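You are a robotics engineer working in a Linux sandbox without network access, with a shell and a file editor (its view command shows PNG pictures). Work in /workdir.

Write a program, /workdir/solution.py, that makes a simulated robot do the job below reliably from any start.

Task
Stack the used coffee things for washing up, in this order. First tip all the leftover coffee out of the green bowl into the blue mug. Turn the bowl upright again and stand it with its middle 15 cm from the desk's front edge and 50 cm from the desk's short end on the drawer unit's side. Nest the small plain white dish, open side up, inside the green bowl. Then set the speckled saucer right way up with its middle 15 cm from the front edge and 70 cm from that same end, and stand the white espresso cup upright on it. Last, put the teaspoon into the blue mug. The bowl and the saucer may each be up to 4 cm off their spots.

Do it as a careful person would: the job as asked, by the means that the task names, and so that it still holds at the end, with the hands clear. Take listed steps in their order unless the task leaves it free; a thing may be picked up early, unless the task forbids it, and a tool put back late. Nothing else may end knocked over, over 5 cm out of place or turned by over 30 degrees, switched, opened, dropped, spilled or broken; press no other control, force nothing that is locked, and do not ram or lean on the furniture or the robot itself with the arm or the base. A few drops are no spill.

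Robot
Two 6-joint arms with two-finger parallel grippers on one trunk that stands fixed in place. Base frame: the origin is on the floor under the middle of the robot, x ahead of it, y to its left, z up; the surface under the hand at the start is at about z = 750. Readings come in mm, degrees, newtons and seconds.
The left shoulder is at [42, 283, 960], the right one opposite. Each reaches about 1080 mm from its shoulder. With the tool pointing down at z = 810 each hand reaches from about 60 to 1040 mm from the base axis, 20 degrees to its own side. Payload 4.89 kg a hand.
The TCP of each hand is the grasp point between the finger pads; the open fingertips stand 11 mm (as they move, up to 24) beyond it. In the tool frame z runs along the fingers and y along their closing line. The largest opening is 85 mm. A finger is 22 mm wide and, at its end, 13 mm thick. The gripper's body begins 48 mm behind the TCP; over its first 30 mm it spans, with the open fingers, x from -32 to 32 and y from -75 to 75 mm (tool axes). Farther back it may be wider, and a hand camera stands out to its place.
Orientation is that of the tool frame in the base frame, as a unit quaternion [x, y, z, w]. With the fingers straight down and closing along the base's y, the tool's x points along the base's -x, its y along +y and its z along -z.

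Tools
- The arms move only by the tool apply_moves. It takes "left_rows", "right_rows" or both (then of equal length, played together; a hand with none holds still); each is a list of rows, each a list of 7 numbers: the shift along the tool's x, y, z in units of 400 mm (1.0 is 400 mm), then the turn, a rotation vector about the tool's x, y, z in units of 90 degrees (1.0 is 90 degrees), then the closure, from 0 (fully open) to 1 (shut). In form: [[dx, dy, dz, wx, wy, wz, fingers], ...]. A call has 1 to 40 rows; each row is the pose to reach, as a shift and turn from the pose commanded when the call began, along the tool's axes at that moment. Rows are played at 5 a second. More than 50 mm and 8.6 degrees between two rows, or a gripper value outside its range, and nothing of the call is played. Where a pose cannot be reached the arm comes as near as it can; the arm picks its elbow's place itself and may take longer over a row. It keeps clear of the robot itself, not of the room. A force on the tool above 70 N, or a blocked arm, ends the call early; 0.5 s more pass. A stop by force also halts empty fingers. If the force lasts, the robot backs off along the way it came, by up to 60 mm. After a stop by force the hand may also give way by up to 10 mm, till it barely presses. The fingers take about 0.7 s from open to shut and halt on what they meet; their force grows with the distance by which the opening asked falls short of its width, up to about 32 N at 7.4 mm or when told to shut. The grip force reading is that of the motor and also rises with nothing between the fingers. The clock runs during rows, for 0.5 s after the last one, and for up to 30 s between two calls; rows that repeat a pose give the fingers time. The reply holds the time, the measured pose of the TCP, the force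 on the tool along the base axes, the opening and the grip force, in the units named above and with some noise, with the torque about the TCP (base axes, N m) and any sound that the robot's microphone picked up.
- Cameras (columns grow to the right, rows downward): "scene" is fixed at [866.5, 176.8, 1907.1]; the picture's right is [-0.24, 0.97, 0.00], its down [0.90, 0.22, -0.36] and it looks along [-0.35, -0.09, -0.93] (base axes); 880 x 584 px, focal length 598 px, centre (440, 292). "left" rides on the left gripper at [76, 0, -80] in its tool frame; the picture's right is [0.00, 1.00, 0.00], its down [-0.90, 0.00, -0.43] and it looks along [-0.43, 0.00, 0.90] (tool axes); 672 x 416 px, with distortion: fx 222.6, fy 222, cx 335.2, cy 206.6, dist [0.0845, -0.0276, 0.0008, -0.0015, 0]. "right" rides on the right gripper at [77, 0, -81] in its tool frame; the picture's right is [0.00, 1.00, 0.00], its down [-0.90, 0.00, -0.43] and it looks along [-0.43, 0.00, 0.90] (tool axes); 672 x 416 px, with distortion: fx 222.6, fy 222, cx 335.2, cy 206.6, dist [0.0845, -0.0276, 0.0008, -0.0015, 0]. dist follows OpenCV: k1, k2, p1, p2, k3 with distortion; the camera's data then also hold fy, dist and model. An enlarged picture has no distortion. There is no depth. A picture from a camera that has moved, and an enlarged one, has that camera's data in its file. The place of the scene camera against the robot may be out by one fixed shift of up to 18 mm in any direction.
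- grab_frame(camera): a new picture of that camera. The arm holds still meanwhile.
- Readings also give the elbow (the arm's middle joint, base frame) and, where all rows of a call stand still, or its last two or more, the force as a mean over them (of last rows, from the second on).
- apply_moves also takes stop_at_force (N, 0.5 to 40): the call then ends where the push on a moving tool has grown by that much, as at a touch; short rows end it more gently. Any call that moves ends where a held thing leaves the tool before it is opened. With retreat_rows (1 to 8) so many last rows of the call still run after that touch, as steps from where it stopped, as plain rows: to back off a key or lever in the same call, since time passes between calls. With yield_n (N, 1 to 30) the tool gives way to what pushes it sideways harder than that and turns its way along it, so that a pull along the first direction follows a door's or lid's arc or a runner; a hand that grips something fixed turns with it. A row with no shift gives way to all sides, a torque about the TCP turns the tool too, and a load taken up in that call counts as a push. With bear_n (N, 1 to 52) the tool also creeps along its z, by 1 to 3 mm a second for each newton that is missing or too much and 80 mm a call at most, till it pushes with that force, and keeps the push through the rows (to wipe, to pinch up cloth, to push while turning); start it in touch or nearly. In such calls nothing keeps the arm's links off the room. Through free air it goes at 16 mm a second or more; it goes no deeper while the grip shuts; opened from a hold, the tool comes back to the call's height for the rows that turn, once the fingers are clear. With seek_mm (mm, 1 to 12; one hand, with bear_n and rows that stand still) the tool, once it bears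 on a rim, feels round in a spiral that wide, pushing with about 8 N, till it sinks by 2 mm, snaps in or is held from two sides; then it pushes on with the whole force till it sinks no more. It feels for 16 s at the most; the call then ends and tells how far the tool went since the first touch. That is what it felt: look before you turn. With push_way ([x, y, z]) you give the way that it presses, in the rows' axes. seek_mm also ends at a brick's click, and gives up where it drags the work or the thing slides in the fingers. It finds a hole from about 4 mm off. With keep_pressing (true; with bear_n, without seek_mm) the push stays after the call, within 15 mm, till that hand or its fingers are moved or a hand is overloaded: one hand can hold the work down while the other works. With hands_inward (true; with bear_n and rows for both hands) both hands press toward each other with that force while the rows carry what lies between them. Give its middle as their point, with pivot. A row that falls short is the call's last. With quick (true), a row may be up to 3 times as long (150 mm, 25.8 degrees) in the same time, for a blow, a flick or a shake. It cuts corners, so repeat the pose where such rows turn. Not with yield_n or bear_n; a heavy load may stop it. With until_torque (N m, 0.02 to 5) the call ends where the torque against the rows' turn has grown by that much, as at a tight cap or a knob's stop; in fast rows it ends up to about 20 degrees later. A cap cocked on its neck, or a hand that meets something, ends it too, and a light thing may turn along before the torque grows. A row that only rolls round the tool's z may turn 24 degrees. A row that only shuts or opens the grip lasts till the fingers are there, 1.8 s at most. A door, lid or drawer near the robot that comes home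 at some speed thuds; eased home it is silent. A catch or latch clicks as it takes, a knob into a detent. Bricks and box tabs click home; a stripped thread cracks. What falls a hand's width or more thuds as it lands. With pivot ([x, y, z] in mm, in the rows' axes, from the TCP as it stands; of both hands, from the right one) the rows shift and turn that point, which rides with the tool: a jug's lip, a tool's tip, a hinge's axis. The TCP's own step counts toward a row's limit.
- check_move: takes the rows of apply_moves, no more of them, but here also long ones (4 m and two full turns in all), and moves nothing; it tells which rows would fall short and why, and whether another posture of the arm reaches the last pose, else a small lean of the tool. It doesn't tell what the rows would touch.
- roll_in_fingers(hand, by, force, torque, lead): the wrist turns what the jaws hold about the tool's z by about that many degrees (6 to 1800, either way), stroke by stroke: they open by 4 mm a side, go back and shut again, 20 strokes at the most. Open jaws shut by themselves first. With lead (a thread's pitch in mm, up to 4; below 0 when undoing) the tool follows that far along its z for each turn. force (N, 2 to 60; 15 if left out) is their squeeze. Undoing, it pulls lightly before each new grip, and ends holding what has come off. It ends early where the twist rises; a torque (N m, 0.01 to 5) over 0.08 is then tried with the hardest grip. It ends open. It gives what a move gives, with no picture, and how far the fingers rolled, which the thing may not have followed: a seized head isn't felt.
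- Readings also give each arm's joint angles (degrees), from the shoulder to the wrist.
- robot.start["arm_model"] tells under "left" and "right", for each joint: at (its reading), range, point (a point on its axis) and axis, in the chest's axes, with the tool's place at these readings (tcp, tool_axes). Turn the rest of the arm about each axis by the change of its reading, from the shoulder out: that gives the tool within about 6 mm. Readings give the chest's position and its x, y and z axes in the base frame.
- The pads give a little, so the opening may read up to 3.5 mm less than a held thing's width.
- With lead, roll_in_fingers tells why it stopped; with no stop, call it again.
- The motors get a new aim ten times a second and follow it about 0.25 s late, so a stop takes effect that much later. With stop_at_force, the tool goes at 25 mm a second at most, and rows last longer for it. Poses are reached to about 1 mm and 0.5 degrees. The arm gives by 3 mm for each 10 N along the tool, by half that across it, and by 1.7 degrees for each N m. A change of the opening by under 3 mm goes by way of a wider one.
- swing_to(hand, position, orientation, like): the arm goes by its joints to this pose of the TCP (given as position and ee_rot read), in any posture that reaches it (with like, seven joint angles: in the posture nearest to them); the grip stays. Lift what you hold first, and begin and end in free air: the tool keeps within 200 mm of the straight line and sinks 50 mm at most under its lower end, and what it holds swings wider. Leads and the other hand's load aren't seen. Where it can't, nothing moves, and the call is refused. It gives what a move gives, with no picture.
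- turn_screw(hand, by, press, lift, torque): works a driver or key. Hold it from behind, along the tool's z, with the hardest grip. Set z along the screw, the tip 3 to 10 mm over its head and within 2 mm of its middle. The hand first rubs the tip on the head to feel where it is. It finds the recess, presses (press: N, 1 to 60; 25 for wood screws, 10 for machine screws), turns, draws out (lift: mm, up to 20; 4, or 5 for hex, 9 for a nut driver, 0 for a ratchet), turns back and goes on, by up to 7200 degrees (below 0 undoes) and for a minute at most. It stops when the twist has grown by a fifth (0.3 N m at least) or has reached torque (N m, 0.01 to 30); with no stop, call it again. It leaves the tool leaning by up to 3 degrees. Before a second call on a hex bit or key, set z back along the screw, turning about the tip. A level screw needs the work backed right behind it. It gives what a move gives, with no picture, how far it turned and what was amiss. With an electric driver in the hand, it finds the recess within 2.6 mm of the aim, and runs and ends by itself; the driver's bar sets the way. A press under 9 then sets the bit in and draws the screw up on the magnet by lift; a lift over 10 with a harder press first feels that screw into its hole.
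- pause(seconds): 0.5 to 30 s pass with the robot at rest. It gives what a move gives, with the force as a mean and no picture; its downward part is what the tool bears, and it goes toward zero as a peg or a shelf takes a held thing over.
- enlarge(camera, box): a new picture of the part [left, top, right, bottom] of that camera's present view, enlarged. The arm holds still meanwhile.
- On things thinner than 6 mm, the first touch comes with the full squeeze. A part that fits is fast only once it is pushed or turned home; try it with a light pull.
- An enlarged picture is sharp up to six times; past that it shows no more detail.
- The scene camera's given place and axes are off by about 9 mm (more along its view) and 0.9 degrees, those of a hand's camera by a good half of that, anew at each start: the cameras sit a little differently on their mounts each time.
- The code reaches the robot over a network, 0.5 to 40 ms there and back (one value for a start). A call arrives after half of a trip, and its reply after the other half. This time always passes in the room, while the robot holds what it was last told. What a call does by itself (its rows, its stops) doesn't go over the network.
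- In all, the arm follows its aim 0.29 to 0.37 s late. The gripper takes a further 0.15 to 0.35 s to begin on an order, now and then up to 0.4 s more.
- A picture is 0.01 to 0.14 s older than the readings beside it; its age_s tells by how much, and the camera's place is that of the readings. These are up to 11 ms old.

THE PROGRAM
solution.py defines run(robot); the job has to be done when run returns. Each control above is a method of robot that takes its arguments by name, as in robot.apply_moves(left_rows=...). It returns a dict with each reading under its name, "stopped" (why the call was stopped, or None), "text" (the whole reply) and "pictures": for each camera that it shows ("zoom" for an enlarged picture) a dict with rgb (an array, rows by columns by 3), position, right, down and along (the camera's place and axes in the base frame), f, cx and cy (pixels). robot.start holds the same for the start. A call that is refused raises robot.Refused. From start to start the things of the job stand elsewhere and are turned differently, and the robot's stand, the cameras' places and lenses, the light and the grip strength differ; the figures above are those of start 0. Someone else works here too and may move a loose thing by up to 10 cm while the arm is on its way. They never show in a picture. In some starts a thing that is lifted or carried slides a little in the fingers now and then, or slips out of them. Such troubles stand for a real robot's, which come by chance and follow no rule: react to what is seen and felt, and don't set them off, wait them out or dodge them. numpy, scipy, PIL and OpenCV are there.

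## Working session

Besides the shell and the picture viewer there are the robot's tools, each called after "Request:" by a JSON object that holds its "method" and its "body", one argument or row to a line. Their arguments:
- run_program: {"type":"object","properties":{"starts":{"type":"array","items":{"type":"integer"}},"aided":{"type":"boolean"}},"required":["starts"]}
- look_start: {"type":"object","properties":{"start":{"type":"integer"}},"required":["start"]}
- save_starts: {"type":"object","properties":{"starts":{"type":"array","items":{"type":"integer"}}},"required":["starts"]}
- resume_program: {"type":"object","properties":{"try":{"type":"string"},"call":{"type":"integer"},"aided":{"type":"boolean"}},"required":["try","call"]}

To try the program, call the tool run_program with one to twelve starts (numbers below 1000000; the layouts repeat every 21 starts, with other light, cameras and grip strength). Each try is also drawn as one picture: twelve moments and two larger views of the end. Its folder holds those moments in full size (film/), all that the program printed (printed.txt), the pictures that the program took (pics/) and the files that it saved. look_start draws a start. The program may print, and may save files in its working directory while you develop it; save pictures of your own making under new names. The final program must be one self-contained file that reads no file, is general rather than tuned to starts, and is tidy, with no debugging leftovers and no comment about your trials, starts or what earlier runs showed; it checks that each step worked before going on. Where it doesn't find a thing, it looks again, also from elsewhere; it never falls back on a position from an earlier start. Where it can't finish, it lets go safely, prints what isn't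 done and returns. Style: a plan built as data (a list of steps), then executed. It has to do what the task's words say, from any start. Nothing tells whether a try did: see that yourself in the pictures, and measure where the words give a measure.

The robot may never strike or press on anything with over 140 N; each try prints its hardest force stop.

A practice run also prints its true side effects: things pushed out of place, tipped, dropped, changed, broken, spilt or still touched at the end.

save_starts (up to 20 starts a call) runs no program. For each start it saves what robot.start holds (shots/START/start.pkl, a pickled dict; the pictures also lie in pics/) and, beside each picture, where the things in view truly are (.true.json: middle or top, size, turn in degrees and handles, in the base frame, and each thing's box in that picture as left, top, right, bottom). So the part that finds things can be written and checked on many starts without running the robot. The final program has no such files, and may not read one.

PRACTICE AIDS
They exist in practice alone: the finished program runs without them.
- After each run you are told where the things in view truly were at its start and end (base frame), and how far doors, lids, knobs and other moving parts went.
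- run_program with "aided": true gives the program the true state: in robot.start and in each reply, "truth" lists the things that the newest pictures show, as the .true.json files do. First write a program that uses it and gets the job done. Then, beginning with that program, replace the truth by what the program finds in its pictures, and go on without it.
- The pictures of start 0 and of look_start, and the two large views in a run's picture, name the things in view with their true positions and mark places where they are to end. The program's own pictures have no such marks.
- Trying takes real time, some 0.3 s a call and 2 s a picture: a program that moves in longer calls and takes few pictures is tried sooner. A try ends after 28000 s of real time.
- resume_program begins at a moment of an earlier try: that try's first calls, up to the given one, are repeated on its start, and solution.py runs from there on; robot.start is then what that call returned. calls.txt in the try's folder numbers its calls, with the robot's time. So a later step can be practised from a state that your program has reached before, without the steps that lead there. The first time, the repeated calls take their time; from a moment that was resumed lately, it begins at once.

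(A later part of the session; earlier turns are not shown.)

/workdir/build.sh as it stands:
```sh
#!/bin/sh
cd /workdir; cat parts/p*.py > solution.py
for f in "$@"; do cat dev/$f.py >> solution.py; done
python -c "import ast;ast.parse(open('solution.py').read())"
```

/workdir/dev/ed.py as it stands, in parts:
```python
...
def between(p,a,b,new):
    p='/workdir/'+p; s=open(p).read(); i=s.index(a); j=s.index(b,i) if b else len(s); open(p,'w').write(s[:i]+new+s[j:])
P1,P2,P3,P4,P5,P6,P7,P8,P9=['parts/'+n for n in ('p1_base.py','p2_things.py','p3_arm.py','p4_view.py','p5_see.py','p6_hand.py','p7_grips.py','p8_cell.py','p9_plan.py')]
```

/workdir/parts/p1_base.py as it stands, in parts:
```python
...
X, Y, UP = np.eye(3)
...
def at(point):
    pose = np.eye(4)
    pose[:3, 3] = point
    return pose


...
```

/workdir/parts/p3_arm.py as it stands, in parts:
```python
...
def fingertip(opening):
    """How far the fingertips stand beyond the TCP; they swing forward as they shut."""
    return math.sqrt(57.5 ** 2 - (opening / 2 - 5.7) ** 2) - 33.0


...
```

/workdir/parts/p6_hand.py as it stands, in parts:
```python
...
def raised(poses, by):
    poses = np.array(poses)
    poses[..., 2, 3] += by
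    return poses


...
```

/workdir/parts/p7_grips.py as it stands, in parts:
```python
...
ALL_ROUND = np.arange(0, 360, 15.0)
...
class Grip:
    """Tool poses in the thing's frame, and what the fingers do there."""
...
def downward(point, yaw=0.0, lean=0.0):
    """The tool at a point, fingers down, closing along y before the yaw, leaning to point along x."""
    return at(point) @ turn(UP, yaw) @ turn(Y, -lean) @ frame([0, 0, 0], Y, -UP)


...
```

```bash
cd /workdir; cat parts/p8_cell.py
```

```text
# ---------------------------------------------------------------- the robot at the desk

# Where each hand looks from at first: depth, distance from the desk's end, height, yaw, lean.
OUTLOOKS = {'right': [(130, 900, 330, 0, 0), (390, 800, 310, -80, 0), (340, 720, 290, 15, 18)],
            'left': [(80, 330, 350, 0, 0), (390, 620, 310, 80, 0), (340, 520, 290, -15, 18)]}
SEARCH_REACH = 130.0


class Cell:
    """The two hands, and what is known about the desk and the things on it."""

    def __init__(self, robot):
        self.robot, self.readings = robot, dict(robot.start)
        self.left, self.right = self.hands = [Hand(self, 'left'), Hand(self, 'right')]
        self.corner = None
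        self.clutter = np.array([[800, 0, 0, 700, DESK_Z + 130]])     # until the desk has been looked at
        self.where = {}

    def call(self, control, **arguments):
        try:
            reply = getattr(self.robot, control)(**arguments)
        except self.robot.Refused as refusal:
            raise Trouble(f'{control} was refused: {refusal}') from refusal
        self.readings.update(reply)
        return reply

    def spot(self, depth, along, height=0.0):
        """The point that far behind the desk's front edge, from its drawer end, and over its top."""
        return np.array([self.corner[0] + depth, self.corner[1] - along, DESK_Z + height])

    def other(self, hand):
        return self.right if hand is self.left else self.left

    def holder(self, thing):
        return next((hand for hand in self.hands if hand.load is thing), None)

    # ------------------------------------------------------------ room to move

    def rest(self, hand):
        return downward([390, 350, DESK_Z + 350] if hand is self.left else [330, -560, DESK_Z + 370])

    def send_to_rest(self, hand):
        if not hand.load and np.linalg.norm((hand.pose - self.rest(hand))[:3, 3]) > 70:
            hand.travel(self.rest(hand))

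    def obstacles(self, hand, without=(), other_resting=False):
        other = self.other(hand)
        pose = self.rest(other) if other_resting and not other.load else other.pose
        posts = [post for thing, place in self.where.items()
                 if thing not in without and not self.holder(thing) for post in thing.posts(place)]
        boxes = [np.sort([self.spot(*corner) for corner in np.transpose(box)], 0)
                 for box in KEEP_OUT.values() if self.corner is not None]
        boxes.append(TRUNK + self.readings['chest position'])
        (balls,), (joints,) = other.balls(pose[None], FULL_OPENING)
        balls = np.vstack([balls, other.arm.root(joints)]) + [0, 0, 0, 20]
        return Obstacles(np.vstack([self.clutter, *posts]), np.array(boxes), balls)

    def best_way(self, hand, ways, opening, without):
        """Which of the ways, each a row of tool poses, the arm manages best, and a mark for it
        that is below zero if it does not manage any."""
        count, length = ways.shape[:2]
        balls, joints = hand.balls(ways.reshape(-1, 4, 4), opening)
        ease = hand.arm.ease(joints).reshape(count, length).min(1)
        joints = np.nan_to_num(joints.reshape(count, length, 6))
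        sound = (ease > 2) & (np.abs(np.diff(joints, axis=1)).max((1, 2), initial=0) < 90)
        if not sound.any():
            return 0, -1000.0
        balls = balls[np.repeat(sound, length)]
        over_desk = (balls[:, :BALLS_BEFORE_FINGERS, 2] - balls[:, :BALLS_BEFORE_FINGERS, 3]).min(1) - DESK_Z
        gaps = np.full(count, -99.0)
        gaps[sound] = np.minimum(self.obstacles(hand, without, True).gap(balls), over_desk).reshape(-1, length).min(1)
        travel = np.abs(joints[:, 0] - hand.arm.joints(hand.pose[None])).max(1)
        marks = 20 + np.minimum(gaps, 25) + np.minimum(gaps, 8) + 0.4 * np.minimum(ease, 30) - 0.03 * travel
        marks = np.where(gaps > 0, marks, gaps - 500)
        return marks.argmax(), marks.max()

    # ------------------------------------------------------------ looking

    def tour(self, hand, shift=0.0):
        """Pictures from the hand's outlooks."""
        self.send_to_rest(self.other(hand))
        hand.set_fingers(FULL_OPENING)
        snaps = []
        for depth, along, height, yaw, lean in OUTLOOKS[hand.side]:
            hand.travel(downward(self.spot(depth - shift, along + shift, height), yaw, lean))
            snaps.append(hand.snap())
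        return snaps

    def survey(self, attempt):
        """Measure the desk, set the cameras right and find every thing."""
        self.left.travel(raised(self.rest(self.left), 30 * attempt))
        self.corner = find_corner([self.left.look()])
        views = []
        for hand in (self.right, self.left):
            snaps = self.tour(hand, 35 * attempt)
            hand.mount = calibrate([View(picture, hulls=hulls) for picture, hulls in snaps])
            views += [View(picture, hand.mount, hulls) for picture, hulls in snaps]
        self.corner = find_corner(views[3:])
        for thing in (BOWL, MUG, DISH, SAUCER, CUP, DARK_CUP, SPOON):
            self.notice(thing, views, self.spot(380, 720), 430)
        self.clutter = find_clutter(views, self.corner, self.where)

    def masked(self, views, thing, near):
        """The views with the other things blocked out, but for those that the thing stands in or bears."""
        poses = {other: pose for other, pose in self.where.items() if apart(pose[:3, 3], near) > 25}
        poses.update({hand.load: hand.pose @ hand.held for hand in self.hands if hand.load})
        hulls = [placed(pose, other.outline()) for other, pose in poses.items() if other is not thing]
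        return [view.without(hulls) for view in views]

    def notice(self, thing, views, near, reach):
        """Note where the views show the thing; False if they do not show it."""
        facing = bearing(self.where[thing][:3, 0]) if thing in self.where else 0
        pose = find(thing, self.masked(views, thing, near), at(near) @ turn(UP, facing), reach)
        if pose is not None:
            self.where[thing] = pose
        return pose is not None

    def glance(self, hand, thing):
        """Look for the thing about its last known place, and for any other that has plainly left its own."""
        views = [hand.look()]
        for other, pose in list(self.where.items()):
            if other not in (thing, SPOON) and not self.holder(other):
                filled, seen = rim_filled(other, self.masked(views, other, pose[:3, 3]), pose)
                if seen > 0.6 and filled < 0.55:
                    self.notice(other, views, pose[:3, 3], SEARCH_REACH)
        return self.notice(thing, views, self.where[thing][:3, 3], SEARCH_REACH)

    def watch(self, hand, thing):
        """Carry the load to where the hand's camera sees the thing past it, and look for the thing anew."""
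        top = at(self.place_of(thing)[:3, 3] + UP * thing.height)
        tool = inverse(hand.held)
        eye, way = placed(tool, CAMERA), tool[:3, 2]
        for heights in ((35, 90), (150,)):
            sighted = [eye - way * (eye[2] + height) / way[2] for height in heights]
            self.bring(hand, np.concatenate([spun(top, ALL_ROUND, [at(-point)]) for point in sighted]), ())
            if self.glance(hand, thing):
                return
        self.search(thing)

    def views_of(self, point):
        """Views of the point by a hand that is free: one from over it, then one at a slant."""
        for leans in ((0, 15), (-18,)):
            tools = np.array([downward(point, yaw, lean) for yaw in ALL_ROUND for lean in leans])
            ways = (tools @ at([-20, 0, -190]))[:, None]
            hand, (index, mark) = max(((hand, self.best_way(hand, ways, FULL_OPENING, ()))
                                       for hand in self.hands if not hand.load),
                                      key=lambda choice: choice[1][1] - apart(choice[0].pose[:3, 3], point) / 40)
            if mark > 0:
                self.send_to_rest(self.other(hand))
                hand.travel(ways[index, 0])
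                yield hand.look()

    def stands_at(self, thing, place, slack):
        """Look whether the thing stands that near the place."""
        if apart(self.place_of(thing)[:3, 3], place) > SEARCH_REACH:
            return False
        found = any(self.notice(thing, [view], place, SEARCH_REACH) for view in self.views_of(place))
        return found and apart(self.where[thing][:3, 3], place) < slack

    def search(self, thing):
        """Look for a thing that is not where it was: over that place, then all over the desk."""
        if thing in self.where:
            near = np.r_[self.where[thing][:2, 3], DESK_Z]
            if any(self.notice(thing, [view], near, 200) for view in self.views_of(near)):
                return
        for hand in self.hands:
            if not hand.load:
                views = [View(picture, hand.mount, hulls) for picture, hulls in self.tour(hand, 25)]
                if self.notice(thing, views, self.spot(380, 720), 430):
                    return
        for hand in self.hands:
            self.send_to_rest(hand)
        overview = View(self.call('grab_frame', camera='scene')['pictures']['scene'])
        if not self.notice(thing, [overview], self.spot(380, 720), 430):
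            raise Trouble(f'the {thing.name} is nowhere to be seen')

    def place_of(self, thing):
        if thing not in self.where:
            self.search(thing)
        return self.where[thing]

    # ------------------------------------------------------------ taking and leaving things

    def choose_grip(self, thing, uses, without):
        """The hand, grip and spin that best take the thing and then go one of the ways in `uses`."""
        choices = []
        for hand, grip in itertools.product(self.hands, GRIPS[thing]):
            ways = spun(self.place_of(thing), grip.spins, [grip.hover, grip.entry, grip.pose])
            index, mark = self.best_way(hand, ways, grip.opening, [thing, *without])
            if mark > 0:
                mark += self.best_way(hand, uses @ grip.pose, grip.opening, [thing, *without])[1] - grip.cost
            choices.append((mark, hand, grip, grip.spins[index]))
        mark, *choice = max(choices, key=lambda choice: choice[0])
        if mark < 0:
            raise Trouble(f'there is no room to take the {thing.name}')
        return choice

    def fetch(self, thing, uses, without=()):
        """Take the thing and lift it clear; gives the hand that holds it."""
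        if self.holder(thing):
            return self.holder(thing)
        for _ in range(4):
            hand, grip, spin = self.choose_grip(thing, uses, without)
            before = dict(self.where)
            self.send_to_rest(self.other(hand))
            hand.opening = grip.opening
            hand.travel(before[thing] @ turn(UP, spin) @ grip.hover)
            if not self.glance(hand, thing):
                self.search(thing)
            elif all(apart(pose[:3, 3], self.where[each][:3, 3]) < 10 and angle_between(pose, self.where[each]) < 15
                     for each, pose in before.items()):
                self.take(hand, thing, grip, spin)
                return hand
        raise Trouble(f'the {thing.name} does not stay in one place')

    def take(self, hand, thing, grip, spin):
        base = self.where[thing] @ turn(UP, spin)
        entry, pose = base @ grip.entry, base @ grip.pose
        hand.follow(entry, STEADY)
        if grip.on_desk:
            if not hand.follow(raised(entry, pose[2, 3] - entry[2, 3] - 9), CREEP, touch=3):
                raise Trouble('the fingers did not feel the desk')
            if hand.pose[2, 3] > pose[2, 3] + 4:
                raise Trouble(f'the fingers met something beside the {thing.name}')
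            pose = raised(pose, hand.pose[2, 3] + 0.8 - pose[2, 3])
            hand.follow([raised(hand.pose, 0.8), pose], CREEP)
        elif hand.follow(pose, GENTLE, touch=3) and hand.pose[2, 3] > pose[2, 3] + 4:
            raise Trouble(f'the fingers met something on their way to the {thing.name}')
        hand.set_fingers(grip.squeeze)
        hand.load, hand.grip = thing, grip
        hand.held = inverse(hand.pose) @ base @ at(-grip.shove * X) @ turn(UP, -spin if thing is CUP else 0)
        self.check_hold(hand)
        hand.follow(raised(hand.pose, 24 + grip.droop), GENTLE)
        self.check_hold(hand, hand.look())

    def check_hold(self, hand, view=None):
        """Make sure that the load is still there, and with a view, see how it sits in the fingers."""
        thing, grip, pose = hand.load, hand.grip, hand.pose @ hand.held
        there = grip.widths[0] < hand.reading('width') < grip.widths[1]
        if there and view and not grip.on_desk:
            pinch = hand.pose @ at(UP * (fingertip(hand.reading('width')) - 10))
            pose, share = fit_rim(thing, [view], pose, pinch, np.array([2, 0.8, 3, 1.2, 4, 0.3]))
            there = share > 0.6 or grip.felt or hand.bears() > 0.5
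            if share > 0.6:
                hand.held = inverse(hand.pose) @ pose
        if not there:
            self.where[thing] = at([*pose[:2, 3], DESK_Z]) @ turn(UP, bearing(pose[:3, 0]))
            hand.load = None
            hand.set_fingers(grip.opening)
            raise Trouble(f'the {thing.name} is not in the fingers')

    def bring(self, hand, ways, without):
        """Carry the load to the beginning of the best of its ways; gives that way's index."""
        index, mark = self.best_way(hand, ways @ inverse(hand.held), hand.reading('width'), without)
        if mark < 0:
            raise Trouble(f'there is no room to bring the {hand.load.name}')
        self.send_to_rest(self.other(hand))
        hand.travel(ways[index, 0] @ inverse(hand.held))
        self.check_hold(hand)
        return index

    def lower(self, hand, pose, deeper):
        """Go down to the tool pose and that much deeper, but only till the load touches
        or the fingers are about to."""
        poses = np.array([raised(pose, height) for height in np.arange(24, -deeper - 1, -1)])
        balls = carried(poses, np.vstack([finger_balls(hand.reading('width')), finger_balls(hand.grip.opening)]))
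        clear = self.obstacles(hand).gap(balls) > 1.5
        hand.follow(raised(pose, min(hand.pose[2, 3] - pose[2, 3], 40 + hand.grip.droop)), GENTLE)
        hand.follow(poses[max(np.cumprod(clear).sum() - 1, 0)], GENTLE, touch=3)

    def set_down(self, hand, target):
        """Stand the load upright at the target, and draw the fingers out the way they came in."""
        thing, grip = hand.load, hand.grip
        pose = target @ inverse(hand.held)
        self.lower(hand, pose, 8)
        hand.load, self.where[thing] = None, target
        if grip.droop:
            hand.set_fingers(14)
            hand.follow(raised(pose, 1), CREEP, touch=5)
        base = hand.pose @ inverse(grip.pose)
        hand.set_fingers(grip.opening)
        hand.follow(base @ grip.entry, GENTLE)
        hand.follow(base @ grip.hover, STEADY)

    def recover(self):
        """After a trouble: see whether a load is still held, and bring the fingers up into free air."""
        self.call('pause', seconds=1)
        for hand in self.hands:
            if hand.load:
                with contextlib.suppress(Trouble):
                    self.check_hold(hand, hand.look())
            if not hand.load and hand.pose[2, 3] < DESK_Z + 130:
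                hand.follow(raised(hand.pose, DESK_Z + 130 - hand.pose[2, 3]), GENTLE)

    def let_go(self):
        """Leave whatever is held on the nearest free place, and bring the hands to rest."""
        for hand in self.hands:
            if hand.load:
                places = level_grid(self.spot(260, 650), 160, 80, DESK_Z).reshape(-1, 3)
                over = at(UP * (28 + hand.grip.droop))
                ways = np.concatenate([spun(at(place), ALL_ROUND[::3], [over, np.eye(4)]) for place in places])
                self.set_down(hand, ways[self.bring(hand, ways, ()), -1])
        for hand in self.hands:
            self.send_to_rest(hand)
```

```bash
cd /workdir; cat parts/p9_plan.py
```

```text
# ---------------------------------------------------------------- the steps

@dataclass
class Pour:
    """Tip all that is in the bowl into the mug; the bowl stays in the hand, upright again."""
    thing: Thing
    into: Thing
    emptied: bool = False

    # The bowl's tilt, and how far its lip is then past the mug's middle.  Coffee that runs
    # slowly creeps back along the outside, so the lip begins well over the middle.
    READY = [(0, -45), (20, -35), (40, -20)]
    FLOW = [(50, 14), (60, 15), (72, 10), (85, 5), (108, 0)]

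    def __str__(self):
        return f'tip the coffee out of the {self.thing.name} into the {self.into.name}'

    def tilted(self, stages, gap):
        """Poses of the bowl, lip toward -x, in the mug's frame; its lowest point clears the rim by the gap."""
        tilts, reaches = np.transpose(stages)
        poses = []
        for tilt in np.linspace(tilts[0], tilts[-1], int(np.ptp(tilts) / 5) + 1):
            pose = (at(-X * np.interp(tilt, tilts, reaches)) @ turn(Y, -tilt)
                    @ at(X * self.thing.rim - UP * self.thing.height))
            poses.append(raised(pose, self.into.height + gap - placed(pose, self.thing.outline())[:, 2].min()))
        return np.array(poses)

    def do(self, cell):
        ready, flow = self.tilted(self.READY, 18), self.tilted(self.FLOW, 5)
        ways = spun(at(cell.place_of(self.into)[:3, 3]), ALL_ROUND, [*ready[::4], *flow[::3], flow[-1]])
        hand = cell.fetch(self.thing, ways, [self.into])
        aimed = cell.where[self.into][:3, 3]
        spin = turn(UP, ALL_ROUND[cell.bring(hand, ways, [self.into])])
        hand.follow(at(aimed) @ spin @ ready @ inverse(hand.held), STEADY)
        cell.check_hold(hand, hand.look())
        seen = cell.glance(hand, self.into)
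        if not seen or apart(aimed, cell.where[self.into][:3, 3]) > 25:
            hand.follow(at(aimed) @ spin @ ready[::-1] @ inverse(hand.held), STEADY)
            if not seen:
                cell.watch(hand, self.into)
            raise Trouble(f'the {self.into.name} is not where it was')
        base, to_tool = at(cell.where[self.into][:3, 3]) @ spin, inverse(hand.held)
        hand.follow(base @ flow[0] @ to_tool, GENTLE)
        hand.follow(base @ flow @ to_tool, (9, 1.7))
        cell.call('pause', seconds=2.5)
        hand.follow(base @ flow[::-1] @ to_tool, STEADY)
        hand.follow(base @ ready[::-1] @ to_tool, STEADY)
        view = hand.look()
        cell.check_hold(hand, view)
        self.emptied = is_empty(self.thing, view, hand.pose @ hand.held)

    def done(self, cell):
        return self.emptied


@dataclass
class Stand:
    """Stand a thing upright on a spot of the desk."""
    thing: Thing
    depth: float
    along: float

    def __str__(self):
        return (f'stand the {self.thing.name} {self.depth / 10:g} cm from the front edge '
                f'and {self.along / 10:g} cm from the end')

    def do(self, cell):
        over = at(UP * (28 + GRIPS[self.thing][0].droop))
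        ways = spun(at(cell.spot(self.depth, self.along)), ALL_ROUND, [over, np.eye(4)])
        hand = cell.fetch(self.thing, ways)
        target = ways[cell.bring(hand, ways, ()), -1]
        cell.check_hold(hand, hand.look())
        cell.set_down(hand, target)

    def done(self, cell):
        return cell.stands_at(self.thing, cell.spot(self.depth, self.along), 25)


@dataclass
class Stack:
    """Stand a thing upright on the middle of another one's bottom."""
    thing: Thing
    onto: Thing

    def __str__(self):
        return f'stand the {self.thing.name} in the {self.onto.name}'

    def seat(self, cell):
        return cell.place_of(self.onto)[:3, 3] + UP * FLOOR

    def ways(self, cell):
        return spun(at(self.seat(cell)), ALL_ROUND, [at(UP * (self.onto.height + 16)), np.eye(4)])

    def do(self, cell):
        hand = cell.fetch(self.thing, self.ways(cell), [self.onto])
        cell.watch(hand, self.onto)
        ways = self.ways(cell)
        target = ways[cell.bring(hand, ways, [self.onto]), -1]
        cell.check_hold(hand, hand.look())
        cell.set_down(hand, target)

    def done(self, cell):
        return cell.stands_at(self.thing, self.seat(cell), 12)


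@dataclass
class Insert:
    """Put the spoon into the mug, bowl first."""
    thing: Spoon
    into: Thing

    def __str__(self):
        return f'put the {self.thing.name} into the {self.into.name}'

    def ways(self, cell):
        slant = turn(Y, 68) @ at(-X * self.thing.length / 2)
        over, inside = at([10, 0, self.into.height + 20]) @ slant, at([15, 0, 38]) @ slant
        return spun(at(cell.place_of(self.into)[:3, 3]), ALL_ROUND, [over, inside])

    def do(self, cell):
        hand = cell.fetch(self.thing, self.ways(cell))
        cell.watch(hand, self.into)
        ways = self.ways(cell)
        cell.lower(hand, ways[cell.bring(hand, ways, ()), -1] @ inverse(hand.held), 24)
        hand.load = None
        del cell.where[self.thing]
        hand.set_fingers(hand.grip.opening)
        hand.follow([hand.pose @ at(-25 * UP), raised(hand.pose @ at(-50 * UP), 50)], GENTLE)

    def done(self, cell):
        mug = cell.place_of(self.into)[:3, 3]
        return any(spoon_in(self.into, view, mug) > 0.45 for view in cell.views_of(mug + UP * 60))


PLAN = [
    Pour(BOWL, into=MUG),
    Stand(BOWL, depth=150, along=500),
    Stack(DISH, onto=BOWL),
    Stand(SAUCER, depth=150, along=700),
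    Stack(CUP, onto=SAUCER),
    Insert(SPOON, into=MUG),
]


def attempt(cell, what, action, tries):
    """Repeat the action, which is given the count of its failures, till it reports success."""
    for failures in range(tries):
        try:
            if action(failures):
                return True
            print(f'{what}: the check shows that it is not done')
        except Trouble as trouble:
            print(f'{what}: {trouble}')
            with contextlib.suppress(Trouble):
                cell.recover()
    return False


def carry_out(cell, step, failures):
    """True once the step is seen to be done; a try that was cut short may have got that far."""
    if failures and not cell.holder(step.thing) and step.done(cell):
        return True
    step.do(cell)
    return step.done(cell)


def run(robot):
    cell = Cell(robot)
    left_over = list(PLAN)
    if attempt(cell, 'look over the desk', lambda failures: cell.survey(failures) or True, 3):
        while left_over and attempt(cell, left_over[0], partial(carry_out, cell, left_over[0]), 5):
            print(f'done: {left_over.pop(0)}')
    attempt(cell, 'let go', lambda _: cell.let_go() or True, 3)
    for step in left_over:
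        print(f'NOT DONE: {step}')
```

```bash
cd /workdir; cat dev/x1.py; echo ------; cat dev/harness.py; echo -----; cat dev/trace.py; echo ----; cat dev/sum.py; echo ---; cat dev/all14.sh; cat dev/ed.py
```

```text
def run(robot):
    n=17 if any(t['name']=='slop bowl' and abs(t['centre'][1]-5)<2 for t in robot.start['truth']) else 4
    cell=setup(robot,n); h=cell.left; cell.send_to_rest(cell.right); rng=np.random.default_rng(n+6)
    def G(spread,lean): return downward([16*math.tan(math.radians(lean)),0,13],0,lean)@at(-fingertip(spread)*UP)
    az=0 if n==17 else 20
    h.opening=45; h.travel(raised(cell.where[DISH]@turn(UP,az)@G(65,30 if n==17 else 15)@at(-45*UP),70)); home=cell.where[DISH][:3,3]-([20,0,0] if n==17 else [50,0,0])
    for k in range(24):
        spread=(64,67)[k%2]; lean=30 if n==17 else (15 if k<12 else 0); off=(round(rng.uniform(-3.4,3.4)),round(rng.uniform(-2,2))); yaw=round(az-10+rng.uniform(-10,10))
        base=_pose(true(h,'sugar dish'))@turn(UP,yaw); pose=base@at([off[0],off[1],0])@G(spread,lean)
        h.follow(raised(pose,38),STEADY); t=h.follow(pose,GENTLE,touch=3); dz=round(h.pose[2,3]-pose[2,3],1); h.set_fingers(spread)
        up=raised(pose,20); h.follow(up,GENTLE); a=rel(h,'sugar dish'); w=h.bears()
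        if w<0.4:
            print(lean,spread,*off,dz,a,w,'NOT LIFTED',file=open('log.txt','a')); h.set_fingers(45); h.follow(raised(up,30),STEADY); continue
        far=at([-70,10,0])@up; back=at([*(home-base[:3,3])[:2],0])@up
        h.follow([far,back],BRISK); c=rel(h,'sugar dish')
        lost=np.linalg.norm(np.subtract(a[0],c[0]))>6
        print(lean,spread,*off,dz,w,c, 'LOST' if lost else '',file=open('log.txt','a'))
        if not lost: h.follow(raised(back,-19),GENTLE,touch=3)
        h.set_fingers(45); h.follow(raised(back,30),STEADY)
------

import json
_N={'slop bowl':BOWL,'mug':MUG,'sugar dish':DISH,'saucer':SAUCER,'espresso cup':CUP,'teaspoon':SPOON}
def _pose(t):
    th=_N[t['name']]; p=at([*t['centre'][:2],t['foot_top_z'][0]])@turn(UP,t['yaw'] if th in(MUG,CUP,SPOON) else 0)
    return p@at(-X*getattr(th,'handle',0)/2)
def setup(robot,n):
    d={}
    for c in ['scene','left','right']:
        for t in json.load(open(f'/workdir/shots/{n%21}/pics/000_{c}.true.json'))['things']: d.setdefault(t['name'],t)
    x,y,_=d['side desk top']['top']
    cell=Cell(robot); cell.corner=np.array([x-200,y+550]); cell.where={_N[k]:_pose(t) for k,t in d.items() if k in _N}
    cell.where[DARK_CUP]=at(cell.spot(568,700)); cell.clutter=np.array([[*cell.spot(315,870)[:2],0,55,770]])
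    return cell
def true(hand,name):
    r=hand.cell.robot.grab_frame(camera=hand.side)
    return next((t for t in r['truth'] if t['name']==name),None)
def rel(hand,name):
    t=true(hand,name)
    return t and (placed(inverse(hand.pose),t['centre']).round(1).tolist(),t['tilt'],hand.reading('width'))
-----


# ================================================================ development trace
import pickle as _pickle, time as _time
_LOG=open('trace.txt','w'); _CELL=[None]; _TRUE={}; _LOOKS=[]
_NAMES={'slop bowl':BOWL,'mug':MUG,'sugar dish':DISH,'saucer':SAUCER,'espresso cup':CUP,'teaspoon':SPOON}
def _say(*a):
    print('%6.1f'%_CELL[0].readings['t'],*a,file=_LOG,flush=True)
_print=print
def print(*a,**k):
    if 'file' not in k: _say('>>>',*a)
    _print(*a,**k)
def _r(v,n=1): return np.round(np.asarray(v,float),n).tolist()
def _note_truth(reply):
    for t in reply.get('truth') or []:
        th=_NAMES.get(t['name'])
        if th and 'centre' in t and 'yaw' in t:
            if th is CUP and _CELL[0].corner is not None and apart(t['centre'],_CELL[0].spot(568,700))<20: continue
            _TRUE[th]=t
def _true(th):
    t=_TRUE.get(th)
    if not t: return None
    return np.array(t['centre'])-heading(t['yaw'])*getattr(th,'handle',0)/2
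_call=Cell.call
def _traced_call(self,control,**kw):
    _CELL[0]=self
    r=_call(self,control,**kw); _note_truth(r)
    if control=='grab_frame' and kw['camera']!='scene':
        h=self.left if kw['camera']=='left' else self.right
        _LOOKS.append(dict(side=h.side,t=self.readings['t'],tool=h.pose,width=h.reading('width'),mount=h.mount,load=h.load and h.load.name,held=h.held,eye=r['pictures'][h.side]['position'],where={k.name:v for k,v in self.where.items()},truth=r.get('truth'),corner=self.corner))
        _pickle.dump(_LOOKS,open('looks.pkl','wb'))
    elif control!='grab_frame':
        for h in self.hands:
            if h.side+'_rows' in kw or (control=='pause' and h.load):
                _say('   ',h.side[0],control[:5],len(kw.get(h.side+'_rows',[])),_r(h.reading('position'),0),'w',h.reading('width'),'ff',h.reading('finger_force'),'F',h.reading('wrist_force'),(r['stopped'] or '')[:110], *[l for l in r['text'].split('\n') if 'sound' in l.lower() or 'heard' in l.lower()])
    return r
Cell.call=_traced_call
def _wrap(owner,name,after):
    get=(lambda:globals()[name]) if owner is None else (lambda:getattr(owner,name)); f=get()
    def g(*a,**k):
        t=_time.process_time(); r=f(*a,**k); after(r,_time.process_time()-t,*a,**k); return r
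    globals().__setitem__(name,g) if owner is None else setattr(owner,name,g)
def _after_find(r,dt,th,*a):
    tr=_true(th)
    _say('find',th.name,'look',len(_LOOKS)-1,'%.1fs'%dt,None if r is None else (_r(r[:3,3]),round(bearing(r[:3,0]))),'' if tr is None or r is None else 'err %s yaw %d tilt %s'%(_r(r[:2,3]-tr[:2]),wrapped(bearing(r[:3,0])-_TRUE[th]['yaw']),_TRUE[th].get('tilt')))
_wrap(None,'find',_after_find)
_wrap(None,'spoon_in',lambda r,dt,*a:_say('spoon_in',round(float(r),2),'look',len(_LOOKS)-1))
_wrap(None,'is_empty',lambda r,dt,*a:_say('is_empty',r))
_wrap(None,'find_corner',lambda r,dt,*a:_say('corner',_r(r)))
_wrap(None,'calibrate',lambda r,dt,*a:_say('mount',_r(r,2)))
_wrap(Cell,'choose_grip',lambda r,dt,c,th,*a:_say('grip',th.name,r[0].side,'#',[g is r[1] for g in GRIPS[th]].index(True),'spin',r[2],'%.1fs'%dt))
def _after_hold(r,dt,c,h,view=None):
    if view and h.load and not h.grip.on_desk:
        p=h.pose@h.held; nom=h.grip.pose@h.held; tr=_true(h.load); mid=placed(p,UP*h.load.height/2)
        _say('hold',h.load.name,'look',len(_LOOKS)-1,'off',_r(nom[:3,3]),'tilt',round(tilt_of(nom),1),'' if tr is None else 'err %s tilt %.1f true %s'%(_r(mid-tr),tilt_of(p),_TRUE[h.load].get('tilt')))
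_wrap(Cell,'check_hold',_after_hold)
----
# compact story of runs: troubles, slides, things that moved while not held
exec(open('/workdir/dev/lab.py').read())
for d in sys.argv[1:]:
    print('==',d)
    for l in open(d+'/trace.txt'):
        if '>>>' in l and 'done: ' not in l or 'sound' in l.lower() or 'heard' in l.lower(): print('  ',l.strip()[:170])
    print('  ',*[re.sub(r' +',' ',l.strip().replace('grip ','').replace('spin ','').replace('# ','#'))[:-5].rsplit('.',1)[0]+';' for l in open(d+'/trace.txt') if ' grip ' in l])
    print('   holds',*[' '.join(l.split()[2:4])[:5]+l[l.index(' off')+4:].split('err')[0].strip() for l in open(d+'/trace.txt') if ' hold ' in l and (max(map(abs,eval(l[l.index('['):l.index(']')+1])))>8 or float(l.split('tilt')[1].split()[0])>6)], *[l.split()[1]+l.split()[2] for l in open(d+'/trace.txt') if 'spoon_in' in l])
    last={}; prev=None
    for i,l in enumerate(looks(d)):
        for th in (BOWL,MUG,DISH,SAUCER,CUP,SPOON):
            t=ltruth(l,th)
            if not t or (th is CUP and 'dark cup' in l['where'] and apart(t['centre'],l['where']['dark cup'][:3,3])<20) or (th is CUP and 'dark cup' not in l['where']): continue
            if l['load']==th.name:
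                r=placed(inverse(l['tool']),t['centre'])
                if th in last and last[th][0]=='held' and np.linalg.norm(r-last[th][1])>3: print('   %.0f look %d'%(l['t'],i),th.name,'slid',(r-last[th][1]).round(),'tilt',t['tilt'])
                last[th]=('held',r); continue
            if th in last and last[th][0]=='free' and apart(t['centre'],last[th][1])>8: print('   %.0f..%.0f'%(last[th][2],l['t']),th.name,'moved',last[th][1],'->',t['centre'],'tilt',t['tilt'])
            last[th]=('free',t['centre'],l['t'])
---
cd /workdir; (python dev/t14.py 0 1 2 3 4 5 6 7 8 9 10 > v/1.txt & python dev/t14.py 11 12 13 14 15 16 17 18 19 20 > v/2.txt; wait); cat v/1.txt v/2.txt | cut -c1-200
def sub(p,old,new):
    p='/workdir/'+p; s=open(p).read(); assert s.count(old)>=1,(p,old); open(p,'w').write(s.replace(old,new))
def between(p,a,b,new):
    p='/workdir/'+p; s=open(p).read(); i=s.index(a); j=s.index(b,i) if b else len(s); open(p,'w').write(s[:i]+new+s[j:])
P1,P2,P3,P4,P5,P6,P7,P8,P9=['parts/'+n for n in ('p1_base.py','p2_things.py','p3_arm.py','p4_view.py','p5_see.py','p6_hand.py','p7_grips.py','p8_cell.py','p9_plan.py')]
```

```bash
cd /workdir; cat > /tmp/e.py <<'EOF'
exec(open('/workdir/dev/ed.py').read())
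between(P7,'    spread = 2 * thing.rim - 27','def body_grips','''    spread = 2 * thing.rim - 28
    for lean in (0, 15, -15, 30, -30):
        tips = [16 * math.tan(math.radians(lean)), 0, thing.height - 18]
        pose = downward(tips, 0, lean) @ at(-fingertip(spread) * UP)
        yield Grip(pose, raised(pose, 38), 45, spread, (spread - 7, spread + 8), abs(lean) / 3, ALL_ROUND, felt=False)


''')
EOF
python /tmp/e.py; ./build.sh; time sh dev/all14.sh
```

```text
0 193s 86calls cpu 12 bowl:r0/165 dish:l1/135 saucer:l0/285 cup:r2/0 teaspoon:r0/0
1 193s 86calls cpu 9 bowl:r3/60 dish:l1/135 saucer:l1/195 cup:r1/180 teaspoon:r19/0
2 194s 86calls cpu 9 bowl:r3/120 dish:l1/135 saucer:r0/270 cup:r1/225 teaspoon:r18/0
3 192s 86calls cpu 10 bowl:r3/45 dish:l1/150 saucer:l0/285 cup:r1/180 teaspoon:r0/0
4 196s 86calls cpu 9 bowl:r0/345 dish:l1/135 saucer:l1/195 cup:r1/180 teaspoon:r24/0
5 202s 87calls cpu 10 bowl:r0/75 dish:l1/135 saucer:l0/285 cup:r1/180 teaspoon:l15/0
6 194s 86calls cpu 11 bowl:r3/330 dish:l3/165 saucer:l0/270 cup:r0/180 teaspoon:r0/0
7 199s 87calls cpu 10 bowl:r0/75 dish:l2/330 saucer:l0/285 cup:r1/0 teaspoon:l13/0
8 201s 87calls cpu 9 bowl:r3/330 dish:l2/330 saucer:l0/285 cup:r1/180 teaspoon:l13/0
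9 198s 87calls cpu 11 bowl:r0/345 dish:l1/120 saucer:l0/285 cup:r1/135 teaspoon:l13/0
10 193s 86calls cpu 9 bowl:r0/345 dish:l1/120 saucer:l1/195 cup:r1/180 teaspoon:r1/0
11 197s 86calls cpu 10 bowl:r3/330 dish:l1/135 saucer:r0/285 cup:r2/0 teaspoon:r0/0
12 201s 88calls cpu 11 bowl:r3/60 dish:l1/135 saucer:l1/195 cup:r1/180 teaspoon:l0/0
13 195s 86calls cpu 12 bowl:r0/270 dish:l1/135 saucer:l0/285 cup:r0/180 teaspoon:r18/0
14 197s 87calls cpu 9 bowl:r3/330 dish:l1/120 saucer:l0/285 cup:r1/180 teaspoon:r24/0
15 198s 87calls cpu 10 bowl:r3/330 dish:l1/135 saucer:l0/285 cup:r1/180 teaspoon:l0/0
16 203s 87calls cpu 11 bowl:r3/30 dish:l1/135 saucer:l0/285 cup:r0/180 teaspoon:l15/0
17 194s 86calls cpu 10 bowl:r3/315 dish:l3/15 saucer:l0/285 cup:r1/135 teaspoon:r1/0
18 193s 86calls cpu 10 bowl:r3/45 dish:l3/240 saucer:l0/285 cup:r1/180 teaspoon:r1/0
19 203s 88calls cpu 10 bowl:r0/30 dish:l1/135 saucer:l0/285 cup:r1/180 teaspoon:l15/0
20 193s 86calls cpu 10 bowl:r0/345 dish:l1/135 saucer:l0/285 cup:r1/180 teaspoon:r1/0
real	2m0.749s
user	3m48.247s
sys	0m2.235s
```

```bash
cd /workdir; ./build.sh trace
```

```text
(no output)
```

Request:
{"method": "run_program", "body": {
  "starts": [17,28,6,18],
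  "aided": true
}}

```text
start 17: the program ran to its end; ended at 255 s after 121 calls; force stops 0; side effects: none; picture: runs/032_start17/film.png
truly, at the start (base frame, mm): slop bowl middle [670.0, 5.0, 779.0], turned -90.0 degrees; mug middle [405.0, -294.0, 797.0], turned 29.0 degrees; side desk top top [550.0, 50.0, 750.0], turned -90.0 degrees; sugar dish middle [998.0, 37.0, 765.0], turned -22.0 degrees; saucer middle [795.0, -125.0, 758.0], turned -90.0 degrees; espresso cup middle [944.0, -214.0, 778.0], turned -78.0 degrees; teaspoon middle [800.0, -10.0, 757.0], turned -28.0 degrees
truly, at the end (base frame, mm): slop bowl middle [498.0, 105.0, 779.0], turned -153.0 degrees; mug middle [405.0, -294.0, 797.0], turned 29.0 degrees; side desk top top [550.0, 50.0, 750.0], turned -90.0 degrees; sugar dish middle [499.0, 103.0, 769.0], turned 38.0 degrees; saucer middle [499.0, -96.0, 758.0], turned -90.0 degrees; espresso cup middle [511.0, -99.0, 783.0], turned -3.0 degrees; teaspoon middle [384.0, -287.0, 818.0], turned -77.0 degrees; a tuning key middle [469.0, -699.0, 773.0], turned to -0.0 degrees (shut 0.0, open 540.0); e tuning key middle [458.0, -751.0, 773.0], turned to -0.0 degrees (shut 0.0, open 540.0); d tuning key middle [556.0, -688.0, 773.0], turned to 0.0 degrees (shut 0.0, open 540.0)
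truly, parts that move: tuner power button slides from 0 (shut) to 2 (open) mm: -0 at the start, -0 to -0 on the way, -0 at the end; e tuning key turns from 0 (shut) to 540 (open) degrees: -0 at the start, -0 to -0 on the way, -0 at the end; top drawer unit drawer slides from 0 (shut) to 455 (open) mm: 0 at the start, 0 to 0 on the way, 0 at the end; a tuning key turns from 0 (shut) to 540 (open) degrees: -0 at the start, -0 to -0 on the way, -0 at the end; d tuning key turns from 0 (shut) to 540 (open) degrees: 0 at the start, 0 to 0 on the way, 0 at the end
done: tip the coffee out of the green bowl into the blue mug
done: stand the green bowl 15 cm from the front edge and 50 cm from the end
done: stand the white dish in the green bowl
done: stand the saucer 15 cm from the front edge and 70 cm from the end
done: stand the espresso cup in the saucer
done: put the teaspoon into the blue mug

start 28: the program ran to its end; ended at 303 s after 134 calls; force stops 0; side effects: none; picture: runs/032_start28/film.png
truly, at the start (base frame, mm): slop bowl middle [620.0, 105.0, 779.0], turned -90.0 degrees; mug middle [441.0, -174.0, 797.0], turned -7.0 degrees; side desk top top [500.0, 150.0, 750.0], turned -90.0 degrees; sugar dish middle [835.0, 260.0, 765.0], turned -90.0 degrees; saucer middle [745.0, -25.0, 758.0], turned -90.0 degrees; espresso cup middle [887.0, -105.0, 778.0], turned 26.0 degrees; teaspoon middle [849.0, 102.0, 757.0], turned 153.0 degrees; cleaning cloth middle [678.0, 293.0, 751.0]
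truly, at the end (base frame, mm): slop bowl middle [492.0, 231.0, 779.0], turned -88.0 degrees; mug middle [440.0, -174.0, 797.0], turned -8.0 degrees; side desk top top [500.0, 150.0, 750.0], turned -90.0 degrees; sugar dish middle [487.0, 228.0, 769.0], turned -58.0 degrees; saucer middle [443.0, 1.0, 758.0], turned -162.0 degrees; espresso cup middle [454.0, 1.0, 783.0], turned 6.0 degrees; teaspoon middle [426.0, -192.0, 820.0], turned 98.0 degrees; a tuning key middle [419.0, -599.0, 773.0], turned to -0.0 degrees (shut 0.0, open 540.0); e tuning key middle [408.0, -651.0, 773.0], turned to -0.0 degrees (shut 0.0, open 540.0); d tuning key middle [506.0, -588.0, 773.0], turned to 0.0 degrees (shut 0.0, open 540.0); g tuning key middle [519.0, -643.0, 773.0], turned to 0.0 degrees (shut 0.0, open 540.0)
truly, parts that move: tuner power button slides from 0 (shut) to 2 (open) mm: -0 at the start, -0 to -0 on the way, -0 at the end; bass c piano key slides from 0 (shut) to 6 (open) mm: -0 at the start, -0 to -0 on the way, -0 at the end; bass d piano key slides from 0 (shut) to 6 (open) mm: -0 at the start, -0 to -0 on the way, -0 at the end; bass e piano key slides from 0 (shut) to 6 (open) mm: -0 at the start, -0 to -0 on the way, -0 at the end; bass f piano key slides from 0 (shut) to 6 (open) mm: -0 at the start, -0 to -0 on the way, -0 at the end; d tuning key turns from 0 (shut) to 540 (open) degrees: 0 at the start, 0 to 0 on the way, 0 at the end; a tuning key turns from 0 (shut) to 540 (open) degrees: -0 at the start, -0 to -0 on the way, -0 at the end; e tuning key turns from 0 (shut) to 540 (open) degrees: -0 at the start, -0 to -0 on the way, -0 at the end
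done: tip the coffee out of the green bowl into the blue mug
done: stand the green bowl 15 cm from the front edge and 50 cm from the end
done: stand the white dish in the green bowl
done: stand the saucer 15 cm from the front edge and 70 cm from the end
done: stand the espresso cup in the saucer
put the teaspoon into the blue mug: stopped in row 10 (left hand): the arm was blocked (forearm on something outside); the commanded pose is now the measured one
put the teaspoon into the blue mug: stopped in row 10 (left hand): the arm was blocked (forearm on something outside); the commanded pose is now the measured one
done: put the teaspoon into the blue mug

start 6: the program ran to its end; ended at 268 s after 121 calls; force stops 0; side effects: none; picture: runs/032_start6/film.png
truly, at the start (base frame, mm): slop bowl middle [620.0, 5.0, 779.0], turned -90.0 degrees; mug middle [429.0, -382.0, 797.0], turned 23.0 degrees; side desk top top [500.0, 50.0, 750.0], turned -90.0 degrees; sugar dish middle [1008.0, 29.0, 765.0], turned 169.0 degrees; saucer middle [745.0, -125.0, 758.0], turned -90.0 degrees; espresso cup middle [860.0, -200.0, 778.0], turned -130.0 degrees; teaspoon middle [781.0, 3.0, 757.0], turned -19.0 degrees; tuner power button middle [597.0, -302.0, 770.0], slid to -0.0 (shut 0.0, open 2.0); chromatic tuner middle [615.0, -270.0, 758.0], turned -96.0 degrees; coffee machine power button middle [909.0, -592.0, 994.0], slid to -0.0 (shut 0.0, open 2.0); bass c piano key middle [740.0, -529.0, 777.0], slid to -0.0 (shut 0.0, open 6.0); pick middle [709.0, -296.0, 750.0], turned -36.0 degrees; bass d piano key middle [740.0, -549.0, 777.0], slid to -0.0 (shut 0.0, open 6.0); bass c sharp piano key middle [760.0, -538.0, 781.0], slid to -0.0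 (shut 0.0, open 6.0); pick middle [696.0, -254.0, 750.0], turned 147.0 degrees; bass e piano key middle [741.0, -570.0, 777.0], slid to -0.0 (shut 0.0, open 6.0)
truly, at the end (base frame, mm): slop bowl middle [449.0, 102.0, 779.0], turned -155.0 degrees; mug middle [429.0, -382.0, 797.0], turned 23.0 degrees; side desk top top [500.0, 50.0, 750.0], turned -90.0 degrees; sugar dish middle [448.0, 100.0, 769.0], turned -117.0 degrees; saucer middle [449.0, -99.0, 758.0], turned -89.0 degrees; espresso cup middle [449.0, -107.0, 783.0], turned -75.0 degrees; teaspoon middle [406.0, -368.0, 821.0], turned -77.0 degrees; a tuning key middle [419.0, -699.0, 773.0], turned to -0.0 degrees (shut 0.0, open 540.0); e tuning key middle [408.0, -751.0, 773.0], turned to -0.0 degrees (shut 0.0, open 540.0); d tuning key middle [506.0, -688.0, 773.0], turned to 0.0 degrees (shut 0.0, open 540.0); g tuning key middle [519.0, -743.0, 773.0], turned to 0.0 degrees (shut 0.0, open 540.0)
truly, parts that move: tuner power button slides from 0 (shut) to 2 (open) mm: -0 at the start, -0 to -0 on the way, -0 at the end; coffee machine power button slides from 0 (shut) to 2 (open) mm: -0 at the start, -0 to -0 on the way, -0 at the end; bass c piano key slides from 0 (shut) to 6 (open) mm: -0 at the start, -0 to -0 on the way, -0 at the end; bass d piano key slides from 0 (shut) to 6 (open) mm: -0 at the start, -0 to -0 on the way, -0 at the end; bass c sharp piano key slides from 0 (shut) to 6 (open) mm: -0 at the start, -0 to -0 on the way, -0 at the end; bass e piano key slides from 0 (shut) to 6 (open) mm: -0 at the start, -0 to -0 on the way, -0 at the end; bass d sharp piano key slides from 0 (shut) to 6 (open) mm: -0 at the start, -0 to -0 on the way, -0 at the end; a tuning key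 turns from 0 (shut) to 540 (open) degrees: -0 at the start, -0 to -0 on the way, -0 at the end
done: tip the coffee out of the green bowl into the blue mug
done: stand the green bowl 15 cm from the front edge and 50 cm from the end
done: stand the white dish in the green bowl
done: stand the saucer 15 cm from the front edge and 70 cm from the end
done: stand the espresso cup in the saucer
done: put the teaspoon into the blue mug

start 18: the program ran to its end; ended at 256 s after 120 calls; force stops 0; side effects: none; picture: runs/032_start18/film.png
truly, at the start (base frame, mm): slop bowl middle [588.0, 36.0, 779.0], turned -169.0 degrees; mug middle [490.0, -331.0, 797.0], turned 143.0 degrees; side desk top top [500.0, 100.0, 750.0], turned -90.0 degrees; sugar dish middle [1028.0, 89.0, 765.0], turned 104.0 degrees; saucer middle [745.0, -75.0, 758.0], turned -90.0 degrees; espresso cup middle [860.0, -150.0, 778.0], turned -130.0 degrees; teaspoon middle [750.0, 40.0, 757.0], turned -28.0 degrees; tuner power button middle [597.0, -252.0, 770.0], slid to -0.0 (shut 0.0, open 2.0); chromatic tuner middle [615.0, -220.0, 758.0], turned -96.0 degrees; pick middle [696.0, -204.0, 750.0], turned 147.0 degrees; pick middle [709.0, -246.0, 750.0], turned -36.0 degrees; pick middle [601.0, -115.0, 751.0], turned 112.0 degrees; pick middle [635.0, -92.0, 751.0], turned 9.0 degrees
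truly, at the end (base frame, mm): slop bowl middle [447.0, 149.0, 779.0], turned 146.0 degrees; mug middle [490.0, -331.0, 797.0], turned 143.0 degrees; side desk top top [500.0, 100.0, 750.0], turned -90.0 degrees; sugar dish middle [444.0, 146.0, 769.0], turned 180.0 degrees; saucer middle [449.0, -49.0, 758.0], turned -76.0 degrees; espresso cup middle [452.0, -61.0, 783.0], turned -75.0 degrees; teaspoon middle [498.0, -326.0, 818.0], turned -76.0 degrees; a tuning key middle [419.0, -649.0, 773.0], turned to -0.0 degrees (shut 0.0, open 540.0); e tuning key middle [408.0, -701.0, 773.0], turned to -0.0 degrees (shut 0.0, open 540.0); d tuning key middle [506.0, -638.0, 773.0], turned to 0.0 degrees (shut 0.0, open 540.0); g tuning key middle [519.0, -693.0, 773.0], turned to 0.0 degrees (shut 0.0, open 540.0)
truly, parts that move: tuner power button slides from 0 (shut) to 2 (open) mm: -0 at the start, -0 to -0 on the way, -0 at the end; a tuning key turns from 0 (shut) to 540 (open) degrees: -0 at the start, -0 to -0 on the way, -0 at the end; e tuning key turns from 0 (shut) to 540 (open) degrees: -0 at the start, -0 to -0 on the way, -0 at the end; bass c piano key slides from 0 (shut) to 6 (open) mm: -0 at the start, -0 to -0 on the way, -0 at the end; bass d piano key slides from 0 (shut) to 6 (open) mm: -0 at the start, -0 to -0 on the way, -0 at the end; bass c sharp piano key slides from 0 (shut) to 6 (open) mm: -0 at the start, -0 to -0 on the way, -0 at the end; bass e piano key slides from 0 (shut) to 6 (open) mm: -0 at the start, -0 to -0 on the way, -0 at the end; bass d sharp piano key slides from 0 (shut) to 6 (open) mm: -0 at the start, -0 to -0 on the way, -0 at the end
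done: tip the coffee out of the green bowl into the blue mug
done: stand the green bowl 15 cm from the front edge and 50 cm from the end
done: stand the white dish in the green bowl
done: stand the saucer 15 cm from the front edge and 70 cm from the end
done: stand the espresso cup in the saucer
done: put the teaspoon into the blue mug
```

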